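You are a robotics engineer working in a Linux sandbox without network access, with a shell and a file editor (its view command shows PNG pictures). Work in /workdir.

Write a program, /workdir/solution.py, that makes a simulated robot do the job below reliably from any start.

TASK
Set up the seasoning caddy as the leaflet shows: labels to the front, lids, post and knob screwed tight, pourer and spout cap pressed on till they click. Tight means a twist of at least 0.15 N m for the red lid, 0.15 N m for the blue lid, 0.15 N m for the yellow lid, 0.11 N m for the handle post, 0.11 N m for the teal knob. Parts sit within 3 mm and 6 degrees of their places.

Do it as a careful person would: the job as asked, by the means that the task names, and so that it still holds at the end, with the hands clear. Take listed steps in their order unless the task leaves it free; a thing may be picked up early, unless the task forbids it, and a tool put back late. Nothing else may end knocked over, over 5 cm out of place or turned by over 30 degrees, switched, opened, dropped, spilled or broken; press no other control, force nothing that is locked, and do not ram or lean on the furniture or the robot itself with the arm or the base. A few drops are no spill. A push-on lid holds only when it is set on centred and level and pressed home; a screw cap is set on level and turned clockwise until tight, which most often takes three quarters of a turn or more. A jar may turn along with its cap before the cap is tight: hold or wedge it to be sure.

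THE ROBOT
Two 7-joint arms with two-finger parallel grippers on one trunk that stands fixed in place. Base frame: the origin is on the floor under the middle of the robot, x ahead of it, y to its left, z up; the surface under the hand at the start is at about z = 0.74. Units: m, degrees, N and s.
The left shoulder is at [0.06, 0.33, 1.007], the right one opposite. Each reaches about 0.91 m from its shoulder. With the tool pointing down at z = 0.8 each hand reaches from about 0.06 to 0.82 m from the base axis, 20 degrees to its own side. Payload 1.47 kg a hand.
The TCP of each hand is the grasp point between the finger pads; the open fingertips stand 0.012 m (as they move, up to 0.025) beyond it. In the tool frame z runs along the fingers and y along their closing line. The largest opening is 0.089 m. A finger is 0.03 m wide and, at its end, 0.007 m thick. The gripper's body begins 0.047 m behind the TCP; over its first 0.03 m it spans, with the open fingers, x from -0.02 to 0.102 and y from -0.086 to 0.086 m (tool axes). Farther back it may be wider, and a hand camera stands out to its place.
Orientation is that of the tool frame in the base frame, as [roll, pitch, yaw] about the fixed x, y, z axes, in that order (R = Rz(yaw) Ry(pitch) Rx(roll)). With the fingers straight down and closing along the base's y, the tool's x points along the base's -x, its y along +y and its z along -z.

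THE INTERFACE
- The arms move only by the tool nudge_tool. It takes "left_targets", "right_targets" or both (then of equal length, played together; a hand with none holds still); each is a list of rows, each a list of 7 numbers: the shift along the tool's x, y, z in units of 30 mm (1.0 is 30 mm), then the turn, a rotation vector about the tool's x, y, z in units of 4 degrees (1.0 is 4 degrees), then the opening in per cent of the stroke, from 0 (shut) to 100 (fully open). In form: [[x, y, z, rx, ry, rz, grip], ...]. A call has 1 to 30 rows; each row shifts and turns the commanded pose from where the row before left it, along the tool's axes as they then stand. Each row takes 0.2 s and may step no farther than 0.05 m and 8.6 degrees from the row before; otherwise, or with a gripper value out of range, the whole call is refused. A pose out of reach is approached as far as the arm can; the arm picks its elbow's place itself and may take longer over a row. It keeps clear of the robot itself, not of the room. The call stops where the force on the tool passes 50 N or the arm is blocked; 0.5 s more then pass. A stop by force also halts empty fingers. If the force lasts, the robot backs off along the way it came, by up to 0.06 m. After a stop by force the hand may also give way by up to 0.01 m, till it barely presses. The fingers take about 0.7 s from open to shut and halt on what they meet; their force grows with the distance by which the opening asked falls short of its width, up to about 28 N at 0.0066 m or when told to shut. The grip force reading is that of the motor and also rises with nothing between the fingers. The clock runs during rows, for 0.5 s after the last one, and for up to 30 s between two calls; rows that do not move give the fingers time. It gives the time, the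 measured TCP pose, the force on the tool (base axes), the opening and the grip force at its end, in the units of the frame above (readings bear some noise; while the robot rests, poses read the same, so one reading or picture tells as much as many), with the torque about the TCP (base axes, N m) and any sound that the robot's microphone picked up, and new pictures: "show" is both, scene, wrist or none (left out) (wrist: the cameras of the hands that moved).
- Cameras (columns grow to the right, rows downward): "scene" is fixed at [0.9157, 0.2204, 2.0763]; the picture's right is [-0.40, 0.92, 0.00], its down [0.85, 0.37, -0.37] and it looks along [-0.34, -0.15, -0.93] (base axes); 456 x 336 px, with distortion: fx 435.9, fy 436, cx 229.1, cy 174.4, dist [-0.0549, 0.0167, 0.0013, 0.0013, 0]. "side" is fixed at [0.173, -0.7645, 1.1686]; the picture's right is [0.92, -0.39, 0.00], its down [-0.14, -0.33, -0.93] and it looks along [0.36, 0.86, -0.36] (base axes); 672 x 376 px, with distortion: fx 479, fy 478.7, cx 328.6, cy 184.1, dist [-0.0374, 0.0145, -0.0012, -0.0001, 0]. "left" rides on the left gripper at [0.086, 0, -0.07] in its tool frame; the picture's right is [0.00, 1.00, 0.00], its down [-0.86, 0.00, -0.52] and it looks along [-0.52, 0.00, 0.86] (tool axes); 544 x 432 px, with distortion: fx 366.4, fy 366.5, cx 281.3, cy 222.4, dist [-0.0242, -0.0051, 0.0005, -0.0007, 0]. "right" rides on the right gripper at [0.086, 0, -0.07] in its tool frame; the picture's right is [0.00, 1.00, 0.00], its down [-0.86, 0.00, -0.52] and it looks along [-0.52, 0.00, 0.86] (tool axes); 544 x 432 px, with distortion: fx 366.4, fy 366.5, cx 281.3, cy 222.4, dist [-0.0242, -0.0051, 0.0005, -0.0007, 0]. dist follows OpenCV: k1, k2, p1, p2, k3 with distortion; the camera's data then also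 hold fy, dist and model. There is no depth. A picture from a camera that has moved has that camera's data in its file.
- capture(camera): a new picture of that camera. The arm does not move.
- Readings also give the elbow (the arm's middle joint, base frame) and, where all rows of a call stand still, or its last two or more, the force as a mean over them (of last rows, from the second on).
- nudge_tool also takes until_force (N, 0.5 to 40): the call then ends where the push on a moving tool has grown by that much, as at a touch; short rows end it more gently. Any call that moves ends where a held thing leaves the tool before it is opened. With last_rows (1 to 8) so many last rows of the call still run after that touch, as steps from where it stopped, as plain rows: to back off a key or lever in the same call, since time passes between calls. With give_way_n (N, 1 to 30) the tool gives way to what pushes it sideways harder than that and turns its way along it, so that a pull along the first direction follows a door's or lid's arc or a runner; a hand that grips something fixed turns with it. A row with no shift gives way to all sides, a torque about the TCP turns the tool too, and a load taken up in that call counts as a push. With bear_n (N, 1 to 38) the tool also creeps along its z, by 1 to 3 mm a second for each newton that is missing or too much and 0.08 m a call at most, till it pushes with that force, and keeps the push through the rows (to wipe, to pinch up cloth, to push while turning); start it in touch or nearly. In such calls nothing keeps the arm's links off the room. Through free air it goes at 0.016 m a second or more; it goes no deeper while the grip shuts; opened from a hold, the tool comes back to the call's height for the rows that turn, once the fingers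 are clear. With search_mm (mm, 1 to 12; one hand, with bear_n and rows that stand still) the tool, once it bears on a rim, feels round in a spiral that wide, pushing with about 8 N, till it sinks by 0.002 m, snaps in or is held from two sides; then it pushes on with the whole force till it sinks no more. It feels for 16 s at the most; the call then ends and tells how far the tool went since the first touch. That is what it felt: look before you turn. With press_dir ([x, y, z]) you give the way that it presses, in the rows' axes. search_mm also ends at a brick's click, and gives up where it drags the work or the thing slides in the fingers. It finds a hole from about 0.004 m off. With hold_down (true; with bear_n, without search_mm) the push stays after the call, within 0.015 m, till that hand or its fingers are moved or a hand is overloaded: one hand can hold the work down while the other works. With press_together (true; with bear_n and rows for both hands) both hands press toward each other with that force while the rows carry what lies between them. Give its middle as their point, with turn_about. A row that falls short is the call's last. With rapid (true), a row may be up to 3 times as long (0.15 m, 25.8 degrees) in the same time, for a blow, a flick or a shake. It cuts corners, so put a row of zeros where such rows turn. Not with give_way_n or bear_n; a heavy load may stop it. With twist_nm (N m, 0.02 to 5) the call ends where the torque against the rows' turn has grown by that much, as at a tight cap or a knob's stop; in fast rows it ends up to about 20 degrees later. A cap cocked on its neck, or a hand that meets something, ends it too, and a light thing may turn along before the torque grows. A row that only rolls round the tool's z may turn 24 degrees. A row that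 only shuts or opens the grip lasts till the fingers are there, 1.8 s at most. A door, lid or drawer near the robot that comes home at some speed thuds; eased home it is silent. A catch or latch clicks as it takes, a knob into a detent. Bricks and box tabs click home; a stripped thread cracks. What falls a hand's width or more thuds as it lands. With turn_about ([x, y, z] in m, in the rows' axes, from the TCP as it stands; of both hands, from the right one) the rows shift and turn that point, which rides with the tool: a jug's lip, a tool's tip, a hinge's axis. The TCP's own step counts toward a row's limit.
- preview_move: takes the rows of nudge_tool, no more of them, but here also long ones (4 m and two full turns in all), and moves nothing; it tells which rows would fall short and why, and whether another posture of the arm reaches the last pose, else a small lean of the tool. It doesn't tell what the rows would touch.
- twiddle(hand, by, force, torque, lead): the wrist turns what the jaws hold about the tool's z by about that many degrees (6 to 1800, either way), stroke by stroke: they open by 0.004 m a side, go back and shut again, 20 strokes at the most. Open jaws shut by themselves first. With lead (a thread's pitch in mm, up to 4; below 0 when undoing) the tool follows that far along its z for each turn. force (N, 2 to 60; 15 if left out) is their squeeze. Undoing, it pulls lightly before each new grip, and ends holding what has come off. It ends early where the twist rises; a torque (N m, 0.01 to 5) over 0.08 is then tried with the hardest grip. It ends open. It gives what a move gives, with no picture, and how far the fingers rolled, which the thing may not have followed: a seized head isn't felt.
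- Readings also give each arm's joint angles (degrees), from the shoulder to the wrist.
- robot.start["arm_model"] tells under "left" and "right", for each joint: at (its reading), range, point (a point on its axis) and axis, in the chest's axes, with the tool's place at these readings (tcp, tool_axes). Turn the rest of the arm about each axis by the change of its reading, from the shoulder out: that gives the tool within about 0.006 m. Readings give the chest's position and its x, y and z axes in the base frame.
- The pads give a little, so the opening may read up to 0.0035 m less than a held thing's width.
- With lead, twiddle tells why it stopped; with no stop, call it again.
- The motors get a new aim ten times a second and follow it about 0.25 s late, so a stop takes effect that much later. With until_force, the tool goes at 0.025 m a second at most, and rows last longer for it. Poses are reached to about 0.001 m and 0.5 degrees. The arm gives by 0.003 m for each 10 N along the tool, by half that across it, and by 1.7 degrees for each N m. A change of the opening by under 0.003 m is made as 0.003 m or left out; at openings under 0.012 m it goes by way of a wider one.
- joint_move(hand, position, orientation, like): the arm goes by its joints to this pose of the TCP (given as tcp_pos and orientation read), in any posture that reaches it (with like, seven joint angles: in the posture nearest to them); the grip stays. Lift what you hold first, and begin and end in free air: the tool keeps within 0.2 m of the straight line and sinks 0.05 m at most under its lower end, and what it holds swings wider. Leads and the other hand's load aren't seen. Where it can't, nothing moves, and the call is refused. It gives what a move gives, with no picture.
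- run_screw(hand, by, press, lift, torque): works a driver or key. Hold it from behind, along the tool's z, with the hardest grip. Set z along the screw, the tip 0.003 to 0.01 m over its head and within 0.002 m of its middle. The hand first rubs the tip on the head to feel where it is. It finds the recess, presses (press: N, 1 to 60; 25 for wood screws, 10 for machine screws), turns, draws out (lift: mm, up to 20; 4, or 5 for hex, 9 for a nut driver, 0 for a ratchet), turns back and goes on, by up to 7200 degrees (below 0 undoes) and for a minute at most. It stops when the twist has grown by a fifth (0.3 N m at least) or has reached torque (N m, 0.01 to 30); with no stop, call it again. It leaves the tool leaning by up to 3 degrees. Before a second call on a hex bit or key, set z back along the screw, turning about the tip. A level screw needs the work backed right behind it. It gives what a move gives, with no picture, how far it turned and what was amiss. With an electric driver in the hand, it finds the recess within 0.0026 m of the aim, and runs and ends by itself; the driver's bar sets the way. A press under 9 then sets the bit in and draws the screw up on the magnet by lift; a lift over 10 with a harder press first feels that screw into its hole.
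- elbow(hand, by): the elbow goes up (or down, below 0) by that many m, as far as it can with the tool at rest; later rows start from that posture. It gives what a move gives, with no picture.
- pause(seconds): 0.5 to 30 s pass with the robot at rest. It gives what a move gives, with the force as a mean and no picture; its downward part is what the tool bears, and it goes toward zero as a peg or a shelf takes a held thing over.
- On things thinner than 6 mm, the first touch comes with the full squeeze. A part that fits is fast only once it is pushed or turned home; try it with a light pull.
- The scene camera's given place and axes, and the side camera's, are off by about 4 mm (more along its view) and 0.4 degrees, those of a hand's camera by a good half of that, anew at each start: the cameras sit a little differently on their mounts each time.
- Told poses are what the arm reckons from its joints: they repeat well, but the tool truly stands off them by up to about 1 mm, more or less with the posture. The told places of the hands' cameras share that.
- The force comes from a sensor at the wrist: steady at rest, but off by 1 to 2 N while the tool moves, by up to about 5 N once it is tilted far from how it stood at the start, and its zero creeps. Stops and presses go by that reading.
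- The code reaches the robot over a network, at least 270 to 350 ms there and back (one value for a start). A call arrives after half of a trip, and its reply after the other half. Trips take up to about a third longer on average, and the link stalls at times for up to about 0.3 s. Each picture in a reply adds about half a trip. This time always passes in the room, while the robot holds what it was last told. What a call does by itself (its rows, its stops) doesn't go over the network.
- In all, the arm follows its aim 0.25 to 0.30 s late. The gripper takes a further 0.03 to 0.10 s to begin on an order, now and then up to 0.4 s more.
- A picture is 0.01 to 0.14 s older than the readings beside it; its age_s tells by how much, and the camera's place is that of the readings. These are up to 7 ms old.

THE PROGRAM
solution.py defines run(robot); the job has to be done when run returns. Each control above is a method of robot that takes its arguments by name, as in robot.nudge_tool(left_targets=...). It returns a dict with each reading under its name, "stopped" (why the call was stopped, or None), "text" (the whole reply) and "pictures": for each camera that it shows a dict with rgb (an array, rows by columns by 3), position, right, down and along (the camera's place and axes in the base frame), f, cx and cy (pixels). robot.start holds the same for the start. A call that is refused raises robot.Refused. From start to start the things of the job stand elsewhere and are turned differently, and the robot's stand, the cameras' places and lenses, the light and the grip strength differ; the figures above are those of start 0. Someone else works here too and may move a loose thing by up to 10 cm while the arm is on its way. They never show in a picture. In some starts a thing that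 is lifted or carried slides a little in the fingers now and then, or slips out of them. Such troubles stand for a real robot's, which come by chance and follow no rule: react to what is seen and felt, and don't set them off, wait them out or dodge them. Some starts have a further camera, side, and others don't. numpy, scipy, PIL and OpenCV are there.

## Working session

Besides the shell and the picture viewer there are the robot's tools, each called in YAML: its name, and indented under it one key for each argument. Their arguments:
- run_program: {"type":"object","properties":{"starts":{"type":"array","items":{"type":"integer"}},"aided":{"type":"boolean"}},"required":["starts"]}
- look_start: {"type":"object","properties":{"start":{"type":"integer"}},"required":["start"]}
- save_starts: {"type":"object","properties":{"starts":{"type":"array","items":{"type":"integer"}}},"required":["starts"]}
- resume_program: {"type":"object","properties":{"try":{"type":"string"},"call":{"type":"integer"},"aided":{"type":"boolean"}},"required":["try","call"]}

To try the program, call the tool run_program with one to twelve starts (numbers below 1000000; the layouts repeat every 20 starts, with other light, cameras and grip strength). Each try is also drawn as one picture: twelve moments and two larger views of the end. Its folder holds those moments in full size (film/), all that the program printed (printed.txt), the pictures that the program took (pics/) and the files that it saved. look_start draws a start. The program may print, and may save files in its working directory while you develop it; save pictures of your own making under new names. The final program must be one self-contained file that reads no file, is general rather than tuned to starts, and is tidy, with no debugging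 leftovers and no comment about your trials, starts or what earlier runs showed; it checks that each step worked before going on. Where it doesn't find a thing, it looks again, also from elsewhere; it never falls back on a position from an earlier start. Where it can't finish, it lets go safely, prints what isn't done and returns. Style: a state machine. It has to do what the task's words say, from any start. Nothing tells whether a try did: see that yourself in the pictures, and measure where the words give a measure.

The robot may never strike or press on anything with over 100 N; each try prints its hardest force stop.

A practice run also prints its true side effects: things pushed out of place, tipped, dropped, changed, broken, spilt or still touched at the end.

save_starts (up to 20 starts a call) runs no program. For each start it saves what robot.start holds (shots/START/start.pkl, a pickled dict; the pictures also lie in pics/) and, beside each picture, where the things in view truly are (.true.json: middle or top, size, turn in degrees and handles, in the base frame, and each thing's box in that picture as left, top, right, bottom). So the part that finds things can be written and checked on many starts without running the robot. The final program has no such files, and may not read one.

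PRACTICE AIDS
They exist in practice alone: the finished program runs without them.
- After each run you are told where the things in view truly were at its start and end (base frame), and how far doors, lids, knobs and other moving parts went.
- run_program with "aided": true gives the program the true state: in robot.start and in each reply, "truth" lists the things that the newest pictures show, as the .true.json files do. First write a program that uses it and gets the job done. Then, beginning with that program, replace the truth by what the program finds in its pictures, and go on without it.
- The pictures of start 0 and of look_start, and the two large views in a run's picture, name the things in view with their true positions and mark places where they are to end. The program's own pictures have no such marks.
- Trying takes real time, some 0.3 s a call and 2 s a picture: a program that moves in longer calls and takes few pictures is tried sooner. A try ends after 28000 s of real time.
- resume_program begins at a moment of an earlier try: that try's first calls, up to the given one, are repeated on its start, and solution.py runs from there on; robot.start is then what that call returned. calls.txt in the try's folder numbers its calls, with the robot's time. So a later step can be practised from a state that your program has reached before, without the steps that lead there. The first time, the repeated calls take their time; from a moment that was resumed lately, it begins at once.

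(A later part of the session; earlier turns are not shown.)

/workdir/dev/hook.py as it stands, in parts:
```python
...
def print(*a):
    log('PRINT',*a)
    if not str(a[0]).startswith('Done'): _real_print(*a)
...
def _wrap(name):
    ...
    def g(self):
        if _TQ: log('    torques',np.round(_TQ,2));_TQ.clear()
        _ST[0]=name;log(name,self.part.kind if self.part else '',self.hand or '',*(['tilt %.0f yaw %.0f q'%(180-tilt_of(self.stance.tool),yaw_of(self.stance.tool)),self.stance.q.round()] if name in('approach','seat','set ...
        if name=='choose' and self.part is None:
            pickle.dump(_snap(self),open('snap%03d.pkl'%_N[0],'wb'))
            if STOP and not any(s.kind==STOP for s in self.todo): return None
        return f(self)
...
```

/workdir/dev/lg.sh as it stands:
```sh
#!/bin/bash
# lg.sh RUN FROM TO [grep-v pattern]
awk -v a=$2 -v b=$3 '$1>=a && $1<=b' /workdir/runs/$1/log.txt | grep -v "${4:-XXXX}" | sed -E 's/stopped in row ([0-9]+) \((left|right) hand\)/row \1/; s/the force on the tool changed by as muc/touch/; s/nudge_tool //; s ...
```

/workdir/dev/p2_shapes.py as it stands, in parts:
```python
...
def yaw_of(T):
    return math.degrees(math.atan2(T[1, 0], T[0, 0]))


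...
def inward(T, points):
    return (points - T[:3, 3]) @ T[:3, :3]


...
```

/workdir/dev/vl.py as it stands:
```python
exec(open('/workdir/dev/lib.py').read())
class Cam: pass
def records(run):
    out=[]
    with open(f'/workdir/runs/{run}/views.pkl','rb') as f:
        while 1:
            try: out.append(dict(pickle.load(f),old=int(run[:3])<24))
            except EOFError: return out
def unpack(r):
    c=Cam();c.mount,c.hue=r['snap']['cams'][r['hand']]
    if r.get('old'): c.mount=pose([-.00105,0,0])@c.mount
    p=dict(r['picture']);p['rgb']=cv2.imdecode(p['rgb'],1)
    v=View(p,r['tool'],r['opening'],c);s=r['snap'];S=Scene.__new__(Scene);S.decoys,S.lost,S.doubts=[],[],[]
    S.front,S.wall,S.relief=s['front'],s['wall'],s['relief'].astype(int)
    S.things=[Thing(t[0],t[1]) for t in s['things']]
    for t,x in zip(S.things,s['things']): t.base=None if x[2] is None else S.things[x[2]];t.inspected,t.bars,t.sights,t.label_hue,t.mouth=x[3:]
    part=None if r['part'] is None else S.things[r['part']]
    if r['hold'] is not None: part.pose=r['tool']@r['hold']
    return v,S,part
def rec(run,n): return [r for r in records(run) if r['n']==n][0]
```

```bash
cd /workdir; export OMP_NUM_THREADS=1 OPENBLAS_NUM_THREADS=1; cat > dev/slides.py <<'P'
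exec(open('/workdir/dev/vl.py').read())
def hold_cases(pats):
    "(run, grasp record, later records with the same hold)"
    for d in sorted(sum((glob.glob('/workdir/runs/'+p) for p in pats),[])):
        run=os.path.basename(d);g=None;later=[]
        for r in records(run)+[dict(state='grasp',hold=None)]:
            if r['state']=='grasp' and r['hold'] is None:
                if g and later: yield run,g,later
                g,later=r,[]
            elif g and r['hold'] is not None and r['hand']==g['hand']: later.append(r)
def in_tool(r,kind,near):
    c=[x for x in r['truth'] if x['kind']==kind]
    if not c: return None,0
    x=min(c,key=lambda x:np.linalg.norm(near-x['centre']));return inward(r['tool'],np.array(x['centre'])),x['tilt']
if __name__=='__main__':
  n=0
  for run,g,later in hold_cases(sys.argv[1:]):
    k=g['snap']['things'][g['part']][0];p0,t0=in_tool(g,k,g['tool'][:3,3]);n+=1
    if p0 is None: continue
    out=[]
    for r in later[:4]:
        p,t=in_tool(r,k,r['tool'][:3,3])
        if p is not None: out.append((r['n'],(p-p0)*1e3,t,r['opening']-g['opening']))
    if out and max(np.linalg.norm(o[1]) for o in out)>2.2: print(run,k,g['n'],' | '.join('%d %s t%d w%.1f'%(o[0],o[1].round(0),o[2],o[3]*1e3) for o in out))
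  print(n)
P
python3 dev/slides.py '024*' '025*'
```

```text
024_start4 salt 110 116 [0. 0. 5.] t0 w0.0 | 120 [-0. -1.  5.] t0 w0.0
024_start7 pepper 70 75 [-0.  1. -0.] t0 w0.0 | 80 [-1.  1.  4.] t2 w0.0 | 87 [-1. -0.  4.] t0 w0.0 | 91 [-1.  0.  3.] t0 w0.0
024_start7 garlic 114 119 [ 0. -1.  5.] t1 w0.0 | 123 [ 1. -2.  6.] t0 w0.0
024_start7 cruet 139 145 [ 0. -3. -0.] t1 w0.0
024_start7 salt 166 173 [ -8.   1. -17.] t6 w0.4
025_start22 pepper 145 150 [-1. -1.  4.] t1 w0.0 | 154 [-2. -0.  4.] t1 w0.0
025_start28 garlic 69 75 [ 2. -1. -0.] t0 w0.0
025_start28 salt 95 100 [ 2.  2. -1.] t0 w0.0
025_start28 cruet 115 120 [-1.  1.  2.] t0 w0.0 | 124 [-1.  1.  2.] t0 w0.0
025_start28 garlic 167 172 [ 2. -1. -1.] t0 w0.0
025_start28 sifter 211 216 [0. 1. 1.] t0 w0.0 | 221 [-0.  1.  6.] t4 w-1.9
025_start34 salt 67 72 [-0.  1.  6.] t0 w0.0 | 76 [-0.  0.  7.] t0 w0.0
025_start34 spoon 483 489 [-0. -1. -0.] t3 w0.0 | 498 [ -4.  -5. -11.] t11 w-0.4 | 507 [ -5.  -6. -10.] t11 w-0.4
025_start35 knob 476 481 [1. 3. 0.] t0 w0.0
025_start37 sifter 219 224 [ 0. -1.  4.] t5 w-1.9 | 229 [ 0. -0.  4.] t5 w-2.3 | 236 [ 1. -1.  4.] t6 w-2.3 | 241 [-0. -0.  4.] t5 w-2.3
025_start37 post 583 588 [-1.  0. 23.] t0 w-0.4 | 593 [-0. -0. 23.] t0 w-0.4 | 599 [-1.  1. 23.] t1 w-0.4 | 604 [-2.  0. 23.] t0 w-0.4
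025_start38 cruet 132 137 [-0.  0. 27.] t0 w0.0 | 141 [ 0.  1. 27.] t1 w0.0 | 146 [-0. -0. 27.] t0 w0.0 | 153 [-0.  0. 27.] t1 w0.0
264
```

```bash
cd /workdir
n=$(grep -m1 "have the post by" runs/025_start37/log.txt | awk '{print $1}'); dev/lg.sh 025_start37 614 $((n+14)) "refit [^p]\|MISS"; echo == 29; n=$(grep -m1 "fell short" runs/025_start29/log.txt | awk '{print $1}'); dev/lg.sh 025_start29 $((n-12)) $((n+6)) "refit"; grep -c . runs/025_start29/log.txt
```

```text
 614 1410 choose post right
 614 1410 inspect post right
 619 1419 reorient post 1 0.28 axis 12 err [51.7 6.6 -0.6] tilt 90.0/90.0 dyaw 0.0 [97.0]
 623 1429 reorient post 2 0.41 axis 6 err [52.6 4.9 -0.6] tilt 90.0/90.0 dyaw -0.0 [97.0]
 623 1429 plan post right
 623 1429 approach post right tilt 30 yaw -174 q [ 14. 47. 22. 75. -3. 87. -152.]
 627 1440 refit post 0.54 shown 0.27 moved [-2. -1.1] err [50.5 4.1 -0.6] tilt 90.0/90.0
 629 1445 refit post 0.53 shown 0.26 moved [1.4 1. ] err [51.9 4.9 -0.6] tilt 90.0/90.0
 629 1445 refit post 0.53 shown 0.26 moved [-1.1 -0.1] err [50.9 4.8 -0.6] tilt 90.0/90.0
 631 1450 {'until_force': 4.0} z 0.7688 op 0.0426 F [0. 1. 0.]
 631 1450 grasp post right
 633 1453 PRINT Trouble in 'grasp': the fingers don't have the post by its width
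 633 1453 recover post right
 634 1455 choose post right
 634 1455 inspect post right
 639 1465 reorient post 1 0.58 axis 7 err [46.5 4.5 -0.6] tilt 90.0/90.0 dyaw 0.0 [97.0]
 644 1477 reorient post 2 0.44 axis 7 err [49.2 5. -0.6] tilt 90.0/90.0 dyaw -0.0 [97.0]
 644 1477 plan post right
 644 1477 approach post right tilt 30 yaw -173 q [ 14. 46. 22. 76. -3. 87. -152.]
== 29
 68 138 MISS [ 41. -61.8 -0.1]
 69 139 MISS [ 41. -62.1 -0.2]
 70 140 MISS [ 41. -62.1 -0.2]
 70 140 PRINT Trouble in 'inspect': the hand fell short of its aim
 70 140 recover garlic 
 71 141 choose garlic 
 71 141 inspect pepper 
 71 141 plan pepper 
 71 141 approach pepper left tilt 10 yaw 131 q [ 13. -36. 10. 162. 1. 62. 151.]
 71 141 PRINT Trouble in 'approach': the right arm has no clear way back
 71 141 recover pepper left
 72 144 choose pepper left
 72 144 inspect salt left
 72 144 plan salt left
 72 144 approach salt left tilt 10 yaw -110 q [ 51. 17. -68. 126. 12. 42. -134.]
 72 144 PRINT Trouble in 'approach': the right arm has no clear way back
 72 144 recover salt left
 73 147 choose salt left
 73 147 inspect cruet left
 73 147 plan cruet left
 73 147 approach cruet left tilt 0 yaw 74 q [ -4. -30. 3. 156. 2. 54. 72.]
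 73 147 PRINT Trouble in 'approach': the right arm has no clear way back
 73 147 recover cruet left
 74 149 choose cruet left
 74 149 inspect garlic left
 74 149 PRINT Trouble in 'inspect': the right arm has no clear way back
 74 149 recover garlic left
 75 152 choose garlic left
 75 152 inspect pepper left
 75 152 plan pepper left
 75 152 approach pepper left tilt 10 yaw 131 q [ 13. -36. 10. 162. 1. 62. 151.]
 75 152 PRINT Trouble in 'approach': the right arm has no clear way back
 75 152 recover pepper left
 76 155 choose pepper left
 76 155 inspect salt left
 76 155 plan salt left
 76 155 approach salt left tilt 10 yaw -110 q [ 51. 17. -68. 126. 12. 42. -134.]
 76 155 PRINT Trouble in 'approach': the right arm has no clear way back
 76 155 recover salt left
146
```

```bash
cd /workdir; export OMP_NUM_THREADS=1 OPENBLAS_NUM_THREADS=1; python3 - <<'P'
exec(open('/workdir/dev/vl.py').read())
last=None
for r in records('025_start35'):
    for t in r['snap']['things']:
        if t[0]=='pepper':
            s='%s bars %s sights %s'%(r['state'],t[4].round(2),t[5].round(2))
            if s[s.index(' '):]!=last: print(r['n'],s,'yaw %.0f'%yaw_of(t[1]),[x['yaw'] for x in r['truth'] if x['kind']=='pepper'])
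            last=s[s.index(' '):]
P
grep -n "pepper" runs/025_start35/log.txt | grep -v refit | head -8 | cut -c1-120; for s in 37 38; do n=$(grep -m1 "cap doesn't go" runs/025_start$s/log.txt | awk '{print $1}'); dev/lg.sh 025_start$s $((n-22)) $n "refit [^cp]\|refit cad\|refit po[s]\|MISS"; done
```

```text
59 inspect bars [0.01 0.48 0.   0.  ] sights [0.79 0.36 0.   0.  ] yaw 2 [91.0]
67 approach bars [0.01 0.48 0.02 0.  ] sights [0.79 0.36 0.39 0.  ] yaw 2 [91.0]
69 approach bars [0.01 0.77 0.02 0.  ] sights [0.79 0.48 0.39 0.  ] yaw 3 [91.0]
129 approach bars [0. 0. 0. 0.] sights [0. 0. 0. 0.] yaw 83 [83.0]
131 approach bars [0.96 0.   0.   0.  ] sights [0.55 0.   0.   0.  ] yaw 82 [83.0]
161 approach bars [0.96 0.38 0.   0.  ] sights [0.55 0.23 0.   0.  ] yaw -7 [83.0]
165 grasp bars [0.96 0.82 0.   0.  ] sights [0.55 0.35 0.   0.  ] yaw -7 [83.0]
175 check bars [0.96 1.32 0.   0.  ] sights [0.55 0.56 0.   0.  ] yaw 176 [-3.0]
50: 104    224 inspect pepper left
51: 104    224 plan pepper left
52: 104    224 approach pepper left tilt 0 yaw 1 q [ 10.  -2.  -9. 135.  -0.  47.   2.]
56: 110    236 recover pepper left
57: 111    238 choose pepper left
58: 111    238 search pepper left
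61: 125    265 choose pepper left
82: 146    316 inspect pepper left
 482 1114 reorient cap 2 0.66 axis -73 err [-0.3 -2.1 -0.3] tilt 90.0/90.0 dyaw -0.0 [107.0]
 482 1114 plan cap right
 482 1114 approach cap right tilt 60 yaw 107 q [ -7. 27. 13. 123. 59. 66. -146.]
 486 1125 refit cap 0.75 shown 0.16 moved [-0.6 -0.9] err [-0.7 -2.9 -0.3] tilt 90.0/90.0
 488 1130 refit cap 0.62 shown 0.15 moved [0.8 0.1] err [-0. -2.9 -0.3] tilt 90.0/90.0
 488 1130 refit cap 0.62 shown 0.15 moved [0. 0.] err [-0. -2.9 -0.3] tilt 90.0/90.0
 490 1134 {'until_force': 4.0} z 0.7681 op 0.0357 F [ 0. -1. 1.]
 490 1134 grasp cap right
 493 1139 carry cap right
 495 1144 joint_move {} ['miss 7'] z 0.8994 op 0.0179 F [1. 1. 0.]
 496 1146 joint_move {} ['miss 11'] z 0.9428 op 0.0179 F [1. 0. 0.]
 497 1148 seat cap right tilt 30 yaw 160 q [ 20. 19. 7. 104. -37. 41. -110.]
 498 1149 hold off 0.0 x -4.7 z 31.2 err [-0. -1. 3.2] tilt 0.0/180.0
 498 1149 refit pourer 0.56 shown 0.36 moved [ 0.9 -0.8] err [-0.3 -0.3 0. ]
 500 1154 {'until_force': 5} row 10: the force on the tool changed by as mu z 0.9157 op 0.0179 F [1. 0. 1.]
 501 1156 {'bear_n': 7} z 0.9158 op 0.0179 F [-1. 0. 7.]
 502 1173 {'bear_n': 10, 'search_mm': 5} z 0.9168 op 0.0179 F [-0. -1. 9.]
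 503 1174 hold off 0.0 x -4.7 z 31.2 err [ 0.6 -0.8 3.1] tilt 0.5/179.0
 503 1174 PRINT Trouble in 'seat': the cap doesn't go into the pourer
 503 1174 recover cap right
 511 1189 refit cap 0.83 shown 0.16 moved [ 1.5 -0.5] err [ 3.5 -0.4 -0.3] tilt 90.0/90.0
 513 1193 refit cap 0.75 shown 0.16 moved [0.1 0.3] err [ 3.6 -0.2 -0.3] tilt 90.0/90.0
 513 1193 refit cap 0.75 shown 0.16 moved [ 0. -0.] err [ 3.6 -0.2 -0.3] tilt 90.0/90.0
 515 1198 {'until_force': 4.0} z 0.7710 op 0.0360 F [ 0. -0. 1.]
 515 1198 grasp cap right
 518 1203 carry cap right
 521 1213 seat cap right tilt 45 yaw -71 q [14. 42. 8. 71. 42. 72. 75.]
 522 1214 hold off 0.0 x -1.8 z 30.0 err [0.4 0.2 2.8] tilt 0.1/180.0
 522 1214 refit pourer 0.55 shown 0.30 moved [-0.6 -0.3] err [ 0. 0.3 -0. ]
 524 1218 {'until_force': 5} row 9: touch z 0.9116 op 0.0180 F [0. 0. 1.]
 525 1220 {'bear_n': 7} z 0.9115 op 0.0180 F [ 0. -1. 7.]
 526 1237 {'bear_n': 10, 'search_mm': 5} z 0.9123 op 0.0180 F [ 2. -1. 9.]
 527 1238 hold off 0.0 x -1.8 z 30.0 err [0.2 0. 3.5] tilt 1.0/179.0
 527 1238 PRINT Trouble in 'seat': the cap doesn't go into the pourer
 527 1238 recover cap right
```

```bash
cd /workdir; ls; wc -l dev/p*.py; cat build.sh
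```

```text
__pycache__
build.sh
data
dev
pics
runs
shots
solution.py
start0
tab.py
   158 dev/p1_kin.py
   174 dev/p2_shapes.py
    91 dev/p3_kinds.py
   321 dev/p4_vision.py
   304 dev/p5_scene.py
   254 dev/p6_plan.py
   230 dev/p7_body.py
    25 dev/p8_steps.py
   457 dev/p9_job.py
  2014 total
#!/bin/bash
# build.sh            -> final program ; build.sh dev [STOPKIND] [snapfile] -> with the debugging hook
cd /workdir; cat dev/p[0-9]_*.py > solution.py
if [ "$1" = dev ]; then python3 - "$2" "$3" >> solution.py <<'P'
import sys,pickle,base64,zlib,os
stop,snap=sys.argv[1:3]
print('\nSTOP=%r'%(stop if stop!='-' else ''))
if snap:
    d=os.path.dirname(snap);n=d.split('start')[-1]
    import glob
    st=pickle.load(open(sorted(glob.glob('/workdir/runs/*_start%s/start.pkl'%n))[-1],'rb'))
    print('SNAP=%r'%base64.b64encode(zlib.compress(pickle.dumps((pickle.load(open(snap,'rb')),st)))).decode())
else: print('SNAP=None')
P
cat dev/hook.py >> solution.py; fi
python3 -m py_compile solution.py && wc -l solution.py
```

```bash
cd /workdir; cat dev/p1_kin.py dev/p2_shapes.py dev/p3_kinds.py
```

```text
"""Sets up the seasoning caddy as its leaflet shows."""
import collections
import functools
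import itertools
import math

import cv2
import numpy as np
from scipy import ndimage
from scipy.spatial.transform import Rotation

UP = np.array([0.0, 0.0, 1.0])
HANDS = ("left", "right")


def unit(v):
    v = np.asarray(v, float)
    return v / np.maximum(np.linalg.norm(v, axis=-1, keepdims=True), 1e-12)


def dot(a, b):
    return np.sum(a * b, axis=-1)


def wrap(degrees, period=360.0):
    return (degrees + period / 2) % period - period / 2


def heading(degrees):
    a = np.radians(degrees)
    return np.stack([np.cos(a), np.sin(a), 0 * a], -1)


def turn(axis, degrees):
    """Rotation matrices about unit axes."""
    vec = np.asarray(axis, float) * np.radians(np.asarray(degrees, float))[..., None]
    return Rotation.from_rotvec(vec.reshape(-1, 3)).as_matrix().reshape(vec.shape[:-1] + (3, 3))


def rotvec(R):
    return Rotation.from_matrix(R).as_rotvec()


def angle_about(axis, a, b):
    return np.degrees(np.arctan2(dot(np.cross(a, b), axis), dot(a, b)))


def pointing_down(yaw, pitch=0.0, roll=0.0):
    """Tool axes with the camera toward `yaw`; pitch leans the hand back from the camera, roll sideways."""
    return turn(UP, yaw) @ turn([0, 1, 0], -np.asarray(pitch)) @ turn([1, 0, 0], 180.0 + np.asarray(roll))


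class Arm:
    """Kinematics of one arm, from the model that the robot tells."""

    SQUARE = np.array([0.0, 0.0, 0.0, 90.0, 0.0, 90.0, 0.0])
    # Link, place from the shoulder in the square posture, radius.
    BALLS = np.array([
        (2, 0, -.07, 0, .055), (2, 0, -.07, .11, .055), (2, 0, 0, .13, .055), (3, 0, 0, .21, .05),
        (3, .0525, 0, .293, .052), (4, .0525, .07, .293, .048), (4, .13, .07, .37, .048),
        (4, .13, 0, .37, .048), (4, .21, 0, .37, .046), (5, .27, .03, .37, .035), (5, .33, .07, .37, .03),
        (5, .395, .065, .37, .043), (6, .395, 0, .37, .045), (6, .471, 0, .39, .043), (6, .471, 0, .33, .04)])

    def __init__(self, start, hand):
        model = start["arm_model"][hand]
        chest, origin = np.array(start["chest axes"]).T, np.array(start["chest position"])
        self.limits = np.array(model["range"], float)
        self.at = np.array(model["at"], float)
        self.points = np.array(model["point"]) @ chest.T + origin
        self.axes = unit(np.array(model["axis"]) @ chest.T)
        self.tcp = chest @ model["tcp"] + origin
        self.tool = Rotation.from_matrix(chest @ np.array(model["tool_axes"]).T).as_matrix()
        self.tcp, self.tool, self.points, self.axes = (a[0] for a in self.forward(self.SQUARE[None]))
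        self.at = self.SQUARE
        self.shoulder = self.points[0]

    def links(self, q):
        """How each link has moved from the reference posture: rotations and shifts."""
        steps = turn(self.axes, q - self.at)
        R, t = np.broadcast_to(np.eye(3), (len(q), 3, 3)), np.zeros((len(q), 3))
        Rs, ts = [], []
        for i in range(7):
            t = t + np.einsum("nij,nj->ni", R, self.points[i] - steps[:, i] @ self.points[i])
            R = R @ steps[:, i]
            Rs.append(R)
            ts.append(t)
        return np.stack(Rs, 1), np.stack(ts, 1)

    def forward(self, q):
        R, t = self.links(q)
        return (R[:, 6] @ self.tcp + t[:, 6], R[:, 6] @ self.tool,
                np.einsum("nkij,kj->nki", R, self.points) + t, np.einsum("nkij,kj->nki", R, self.axes))

    def tool_at(self, q):
        p, R = self.forward(q[None])[:2]
        return pose(p[0], R[0])

    def balls(self, q):
        R, t = self.links(q)
        link = self.BALLS[:, 0].astype(int) - 1
        return np.einsum("nkij,kj->nki", R[:, link], self.shoulder + self.BALLS[:, 1:4]) + t[:, link]

    def postures(self, p, R):
        """The elbow-up joint angles that give a tool pose, and how far each leans from upright."""
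        upper, fore = self.points[3] - self.shoulder, self.points[4] - self.points[3]
        flange = self.tcp - self.points[4]
        l1, l2 = np.linalg.norm(upper), np.linalg.norm(fore)
        a = R[:, 2]
        spin = np.radians(np.arange(0.0, 360.0, 3.0))[:, None]
        e = np.tile(np.cos(spin) * R[:, 0] + np.sin(spin) * R[:, 1], (2, 1))
        branch = np.repeat([1.0, -1.0], len(spin))
        d = p + flange[2] * a - flange[0] * e - self.shoulder
        far = np.linalg.norm(d, axis=1)
        d = unit(d)
        at_wrist = np.arccos(np.clip((l2 ** 2 + far ** 2 - l1 ** 2) / (2 * l2 * far), -1, 1))
        at_shoulder = np.arccos(np.clip((l1 ** 2 + far ** 2 - l2 ** 2) / (2 * l1 * far), -1, 1))
        ratio = np.cos(at_wrist + math.atan2(fore[2], fore[0])) / np.hypot(dot(e, d), d @ a)
        theta = (np.arctan2(d @ a, dot(e, d)) + branch * np.arccos(np.clip(ratio, -1, 1)))[:, None]
        forearm = np.cos(theta) * e + np.sin(theta) * a
        side = unit(np.cross(d, forearm))
        above = np.cross(d, side)
        rise = (at_shoulder + math.atan2(upper[0], upper[2]))[:, None]
        arm = np.cos(rise) * d + np.sin(rise) * above
        wrist = np.cross(e, a)
        lean = angle_about(d, unit(UP - d * d[:, 2:]), above)
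        keep = (np.abs(ratio) < 1) & (far < l1 + l2 - 0.004) & (np.abs(lean) < 75)
        signs = np.sign(dot(self.axes, np.array([UP, [0, 1, 0], UP, [0, 1, 0], [1, 0, 0], [0, 1, 0], UP])))
        out = []
        for way in (1.0, -1.0):
            hinge = way * unit(np.cross(UP, arm))
            q = np.stack([angle_about(UP, np.array([0, 1.0, 0]), hinge), angle_about(hinge, UP, arm),
                          angle_about(arm, hinge, side), angle_about(side, arm, forearm) - 90,
                          angle_about(forearm, side, wrist), angle_about(wrist, forearm, e),
                          angle_about(-a, e * np.sign(self.tool[0, 0]), R[:, 0])], 1)
            out.append(wrap(self.SQUARE + q * signs))
        q, lean, keep = np.vstack(out), np.tile(lean, 2), np.tile(keep, 2)
        keep &= self.room(q).min(axis=1) > 2
        return q[keep], lean[keep]

    def room(self, q):
        """Degrees left to each joint's nearer limit."""
        return np.minimum(q - self.limits[:, 0], self.limits[:, 1] - q)

    def follow(self, q, poses):
        """The joint angles on the way through tool poses, the joints moving as little as they can."""
        q, way = np.array(q, float), []
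        for T in poses:
            for _ in range(6):
                at, axes_now, points, axes = (v[0] for v in self.forward(q[None]))
                miss = np.r_[T[:3, 3] - at, 0.3 * rotvec(T[:3, :3] @ axes_now.T)]
                if np.linalg.norm(miss) < 3e-4:
                    break
                J = np.vstack([np.cross(axes, at - points).T, 0.3 * axes.T])
                q = q + np.degrees(J.T @ np.linalg.solve(J @ J.T + 2e-5 * np.eye(6), miss))
            if np.linalg.norm(miss) > 1e-3:
                return None
            way.append(q)
        return np.array(way)


EDGE_SPACING = 0.0025
FAINT = 0.06


def pose(p=(0, 0, 0), R=np.eye(3)):
    T = np.eye(4)
    T[:3, :3], T[:3, 3] = R, p
    return T


def standing(p, yaw):
    return pose(p, turn(UP, yaw))


def raised(T, by):
    return pose(T[:3, 3] + by * UP, T[:3, :3])


def yaw_of(T):
    return math.degrees(math.atan2(T[1, 0], T[0, 0]))


def tilt_of(T):
    return math.degrees(math.acos(np.clip(T[2, 2], -1, 1)))


def outward(T, points):
    return points @ T[:3, :3].T + T[:3, 3]


def inward(T, points):
    return (points - T[:3, 3]) @ T[:3, :3]


class Prism:
    """A rectangle with rounded corners, drawn out along z. Sizes are given in mm."""

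    def __init__(self, foot, top, half, corner=None, at=(0, 0), colour=None, edges="", facing_front=False):
        half_x, half_y = np.broadcast_to(half, 2)
        self.half = np.array([half_x, half_y, (top - foot) / 2]) / 1000
        self.corner = (min(half_x, half_y) if corner is None else corner) / 1000
        self.frame = pose(R=turn([1, 0, 0], 90.0 * facing_front)) @ pose(np.array([*at, (foot + top) / 2]) / 1000)
        self.colour, self.edges = colour, edges
        self.solid = top > foot
        self.ring, self.normals = self.rim(max(12, int(self.girth() / EDGE_SPACING)))

    def rim(self, count):
        """Evenly spread points round the section, with their outward normals."""
        angle = np.arange(0.0, 360.0, 3.0) + 1.5
        normals = heading(angle)
        line = np.sign(normals) * (self.half - self.corner) + self.corner * normals
        line, normals = np.vstack([line, line[:1]]), np.vstack([normals, normals[:1]])
        way = np.r_[0, np.cumsum(np.linalg.norm(np.diff(line, axis=0), axis=1) + 1e-9)]
        where = (np.arange(count) + 0.5) * way[-1] / count
        points, normals = (np.stack([np.interp(where, way, c) for c in a.T], 1) for a in (line, normals))
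        return points, unit(normals)

    def girth(self):
        return 4 * (self.half[0] + self.half[1] - 2 * self.corner) + 2 * math.pi * self.corner

    def wire(self):
        """Points on both rims and on four lines between them."""
        spacing = 0.006
        rim = self.rim(max(8, int(self.girth() / spacing)))[0]
        diagonal = heading(np.arange(45.0, 360.0, 90.0))
        corners = np.sign(diagonal) * (self.half - self.corner) + self.corner * diagonal
        heights = np.linspace(-1, 1, 2 + int(2 * self.half[2] / spacing)) * self.half[2]
        points = [rim + z * UP for z in heights[[0, -1]]] + [corners + z * UP for z in heights]
        return outward(self.frame, np.vstack(points))

    def edge_points(self, eye):
        """Points and directions of the edges that face an eye: top rim, bottom rim and side outlines."""
        eye, height = inward(self.frame, eye), self.half[2]
        facing = (dot(eye - self.ring, self.normals) > 0) & self.solid
        points, tangents = [np.zeros((0, 3))], [np.zeros((0, 3))]
        for name, sign in (("t", 1), ("b", -1)):
            if name in self.edges:
                shown = facing | (sign * eye[2] > height)
                points.append(self.ring[shown] + sign * height * UP)
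                tangents.append(np.cross(UP, self.normals[shown]))
        if "s" in self.edges and facing.any():
            bearing = angle_about(UP, -eye * [1, 1, 0], self.ring - eye * [1, 1, 0])
            heights = np.arange(EDGE_SPACING / 2 - height, height, EDGE_SPACING)[:, None] * UP
            points += [self.ring[side] + heights for side in (bearing.argmin(), bearing.argmax())]
            tangents += [np.tile(UP, (2 * len(heights), 1))]
        return outward(self.frame, np.vstack(points)), np.vstack(tangents) @ self.frame[:3, :3].T

    def skin(self):
        """Points on the top and the side, away from their edges, with their normals."""
        inset = min(0.0022, self.half[0] / 2)
        rim, normals = self.rim(int(np.clip(self.girth() / 0.007, 8, 60)))
        points = [(rim - inset * normals) * size + self.half[2] * UP for size in (1, 0.6)]
        facing = [np.tile(UP, (len(rim) * len(points), 1))]
        for z in np.arange(0.004 - self.half[2], self.half[2] - 0.002, 0.009):
            points.append(rim + z * UP)
            facing.append(normals)
        return outward(self.frame, np.vstack(points)), np.vstack(facing) @ self.frame[:3, :3].T

    def distance(self, points):
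        q = np.abs(inward(self.frame, points)) - self.half
        x, y, z = q[..., 0] + self.corner, q[..., 1] + self.corner, q[..., 2]
        side = np.hypot(np.maximum(x, 0), np.maximum(y, 0)) + np.minimum(np.maximum(x, y), 0) - self.corner
        return np.hypot(np.maximum(side, 0), np.maximum(z, 0)) + np.minimum(np.maximum(side, z), 0)

    def hides(self, eye, points, grown):
        """Whether the prism, grown by a margin, stands between the eye and each point."""
        eye, half = inward(self.frame, eye), np.maximum(self.half + grown, 1e-5)
        ray = inward(self.frame, points) - eye + 1e-12
        low, high = (-half - eye) / ray, (half - eye) / ray
        enter, leave = np.minimum(low, high).max(axis=1), np.maximum(low, high).min(axis=1)
        radius = np.hypot(*(self.half[:2] - self.corner)) + self.corner + grown
        a, b = dot(ray[:, :2], ray[:, :2]), ray[:, :2] @ eye[:2]
        root = np.sqrt(np.maximum(b * b - a * (eye[:2] @ eye[:2] - radius ** 2), 0))
        return np.maximum(np.maximum(enter, (-b - root) / a), 0) < np.minimum(np.minimum(leave, (root - b) / a), 1)


class Shape:
    """A rigid body made of prisms; flat ones are only marks on it."""

    def __init__(self, *prisms, in_sight=None):
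        self.prisms = prisms
        self.solids = [prism for prism in prisms if prism.solid]
        self.in_sight = self.solids[:in_sight]
        self.wire = np.vstack([prism.wire for prism in self.solids])
        self.low, self.high = self.wire.min(axis=0), self.wire.max(axis=0)
        self.middle = (self.low + self.high) / 2
        self.radius = np.linalg.norm(self.wire - self.middle, axis=1).max()

    def paint(self):
        """For each coloured prism, the points of its surface that no later prism covers, and their normals."""
        parts = []
        for i, prism in enumerate(self.prisms):
            if prism.colour:
                points, normals = prism.skin()
                bare = np.all([np.ones(len(points))] + [p.distance(points) > 0.001 for p in self.prisms[i + 1:]], 0)
                parts.append((prism, points[bare], normals[bare]))
        return parts

    def distance(self, points):
        return np.min([prism.distance(points) for prism in self.solids], axis=0)

    def nearest(self, points, within):
        close = points[((points > self.low - within) & (points < self.high + within)).all(axis=1)]
        return min(within, self.distance(close).min()) if len(close) else within

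    def gap(self, T, other, other_T, within):
        """The distance between two placed shapes, or `within` if it is larger."""
        apart = np.linalg.norm(outward(T, self.middle) - outward(other_T, other.middle))
        if apart > self.radius + other.radius + within:
            return within
        relative = np.linalg.solve(T, other_T)
        return min(self.nearest(outward(relative, other.wire), within),
                   other.nearest(inward(relative, self.wire), within))


@functools.lru_cache(maxsize=None)
def gripper_shape(millimetres):
    half = millimetres / 2
    tip = 55 * math.cos(math.asin((half - 9) / 55)) - 29.9
    fingers = [Prism(foot, top, (width, out / 2), 0, (0, side * (half + out / 2)))
               for foot, top, width, out in ((tip - 12, tip, 16, 7.5), (tip - 40, tip - 12, 16, 14),
                                             (tip - 56, tip - 38, 16, 26), (-85, tip - 56, 12, 44))
               for side in (1, -1)]
    return Shape(*fingers, Prism(-90, -43, (30, 53), 10), Prism(-180, -90, (38, 53), 25), Prism(-250, -180, 42),
                 Prism(-120, -78, (15, 22), 0, (-45, 0)), Prism(-104, -60, (24, 18), 0, (90, 0)),
                 Prism(-128, -90, (25, 15), 0, (55, 0)), in_sight=6)


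def gripper(opening):
    return gripper_shape(round(opening * 1000))


TABLE = 0.74
POCKETS = {"garlic": (-125, "red"), "salt": (-55, "blue"), "pepper": (55, "yellow"), "cruet": (125, "green")}
LIDS = ("red lid", "blue lid", "yellow lid")
# Redness and blueness against the table, and the range of brightness against it, all on a log scale.
COLOURS = {"table": (0.0, 0.0, -0.2, 0.15), "red": (0.85, 0.08, -1.4, -0.2), "blue": (-0.28, 0.48, -1.35, -0.2),
           "yellow": (0.16, -0.75, -1.15, 0.05), "green": (-0.45, -0.25, -1.35, -0.3),
           "teal": (-0.75, 0.12, -1.3, 0.05), "wood": (0.19, -0.29, -1.1, 0.0), "black": (-0.02, 0.11, -3.0, -0.8),
           "white": (-0.045, 0.11, -0.4, 0.5), "glass": (-0.08, 0.09, -0.4, 0.35), "tan": (0.06, -0.08, -0.75, 0.0),
           "garlic": (0.065, -0.125, -0.7, 0.2), "salt": (-0.04, 0.1, -0.5, 0.45),
           "pepper": (-0.02, 0.04, -1.1, -0.3), "sauce": (0.09, 0.02, -1.2, -0.45)}
# What each shaker's contents look like through its mouth, on the same scales.
CONTENTS = {"garlic": (0.04, -0.06, -0.39), "salt": (-0.06, 0.13, -0.18), "pepper": (-0.04, 0.08, -0.65)}


def shaker(contents):
    return Shape(Prism(0, 4, 21), Prism(4, 65.8, 22.65, 3.5, colour=contents, edges="bst"),
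                 Prism(65.8, 85.5, 17.75, edges="st"), Prism(85.5, 85.5, 18.7, colour="glass"),
                 Prism(85.2, 85.2, 14.6, edges="t"), Prism(85.6, 85.6, 11, colour=contents))


def lid(colour):
    return Shape(Prism(0, 22.5, 21.9, colour=colour, edges="bst"))


SHAPES = {
    "caddy": Shape(Prism(0, 29.4, (159.8, 54.8), 2, colour="wood", edges="bt"), Prism(30, 44, 4, at=(0, 20)),
                   Prism(30, 57.4, 11, at=(0, -34), edges="t"),
                   *(mark for x, colour in POCKETS.values() for mark in (
                       Prism(29.2, 29.2, 24, 0, (x, 0), edges="t"), Prism(30, 30, (25, 11), 0, (x, -41), colour, "t"),
                       Prism(30, 30, (22, 6.4), 0, (x, -41), edges="t")))),
    "garlic": shaker("garlic"), "salt": shaker("salt"), "pepper": shaker("pepper"),
    "cruet": Shape(Prism(0, 2.5, 21), Prism(2.5, 77.5, 22.55, 5, colour="sauce", edges="bst"),
                   Prism(77.5, 94, 15, colour="sauce"), Prism(94, 110, 12.15, colour="tan", edges="st"),
                   Prism(110, 112, 8.5, edges="t")),
    "post": Shape(Prism(0, 129.8, 12.45, colour="wood", edges="bst"), Prism(130, 142, 4, edges="s")),
    "spoon": Shape(Prism(0, 87, 4.5, colour="teal", edges="s"),
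                   Prism(-1, 5.7, 13.6, at=(0, 100), colour="teal", edges="t", facing_front=True)),
    "knob": Shape(Prism(0, 17, 13.1, colour="teal", edges="bs"), Prism(17.5, 29.3, 20.4, colour="teal", edges="bs"),
                  Prism(29.3, 33.8, 16.6, colour="teal", edges="t")),
    "pourer": Shape(Prism(0, 16.7, 15.9, colour="green", edges="bst"), Prism(16.7, 38, 4.5, edges="s")),
    "red lid": lid("red"), "blue lid": lid("blue"), "yellow lid": lid("yellow"),
    "sifter": Shape(Prism(0, 7.5, 14), Prism(7.5, 15, 17.5, colour="white", edges="bs"),
                    Prism(15, 17, 16.2, colour="white", edges="t"), Prism(17, 17, 1.6, edges="t")),
    "cap": Shape(Prism(0, 18.8, 8.8, colour="black", edges="bst"), Prism(18.8, 22, 6, colour="black", edges="t")),
}
SIFTER_HOLES = np.vstack([0.0098 * heading(np.arange(0.0, 360.0, 45.0)), [0, 0, 0]]) + 0.017 * UP
# For things with like ends: a radius inside the bore at the foot, one on its rim, and how dark the bore is at least.
BORES = {"cap": (0.002, 0.0063, 0.5), **dict.fromkeys(LIDS, (0.016, 0.0208, 0.7))}
# The turn about its own axis after which a thing's shape is the same again; the others are round.
PERIODS = {"caddy": 360, "spoon": 360, **dict.fromkeys(POCKETS, 90)}


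def resting(kind, lean=0.0):
    """A kind's pose on the table, upright or leaning over by that many degrees."""
    shape, R = SHAPES[kind], turn([1, 0, 0], lean)
    in_block = 0.005 * (kind == "spoon" and lean == 0)
    return pose([*-(R @ shape.middle)[:2], TABLE + in_block - (shape.wire @ R[2]).min()], R)


def leans_of(kind):
    """The leans at which a kind can come to rest on the table."""
    return (0, 90, -90) if kind == "spoon" else (0, 90) if kind in ("pourer", "post", *POCKETS) else (0, 90, 180)


class Thing:
    def __init__(self, kind, T):
        self.kind, self.shape, self.pose = kind, SHAPES[kind], T
        # What it is mounted on, and whether its way of resting is beyond doubt.
        self.base, self.inspected = None, kind not in ("cap", "spoon")
        # For each side of a bottle: how clearly a label's bars showed on it, and how squarely it was seen.
        self.bars, self.sights = np.zeros(4), np.zeros(4)
        # Its label's hue, and the weighted sum of the tints seen in its mouth, followed by the sum of the weights.
        self.label_hue, self.mouth = np.zeros(2), np.array([0, 0, 0, 1e-9])

    @property
    def middle(self):
        return outward(self.pose, self.shape.middle)

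    @property
    def lies(self):
        return 45 < tilt_of(self.pose) < 135

    def flipped(self):
        """Its pose with its two ends changed over."""
        return self.pose @ pose(self.shape.high[2] * UP, turn([1, 0, 0], 180.0))

    def overlaps(self, other):
        return self.shape.gap(self.pose, other.shape, other.pose, 0.005) < -0.003 or np.linalg.norm(
            self.middle - other.middle) < 0.015
```

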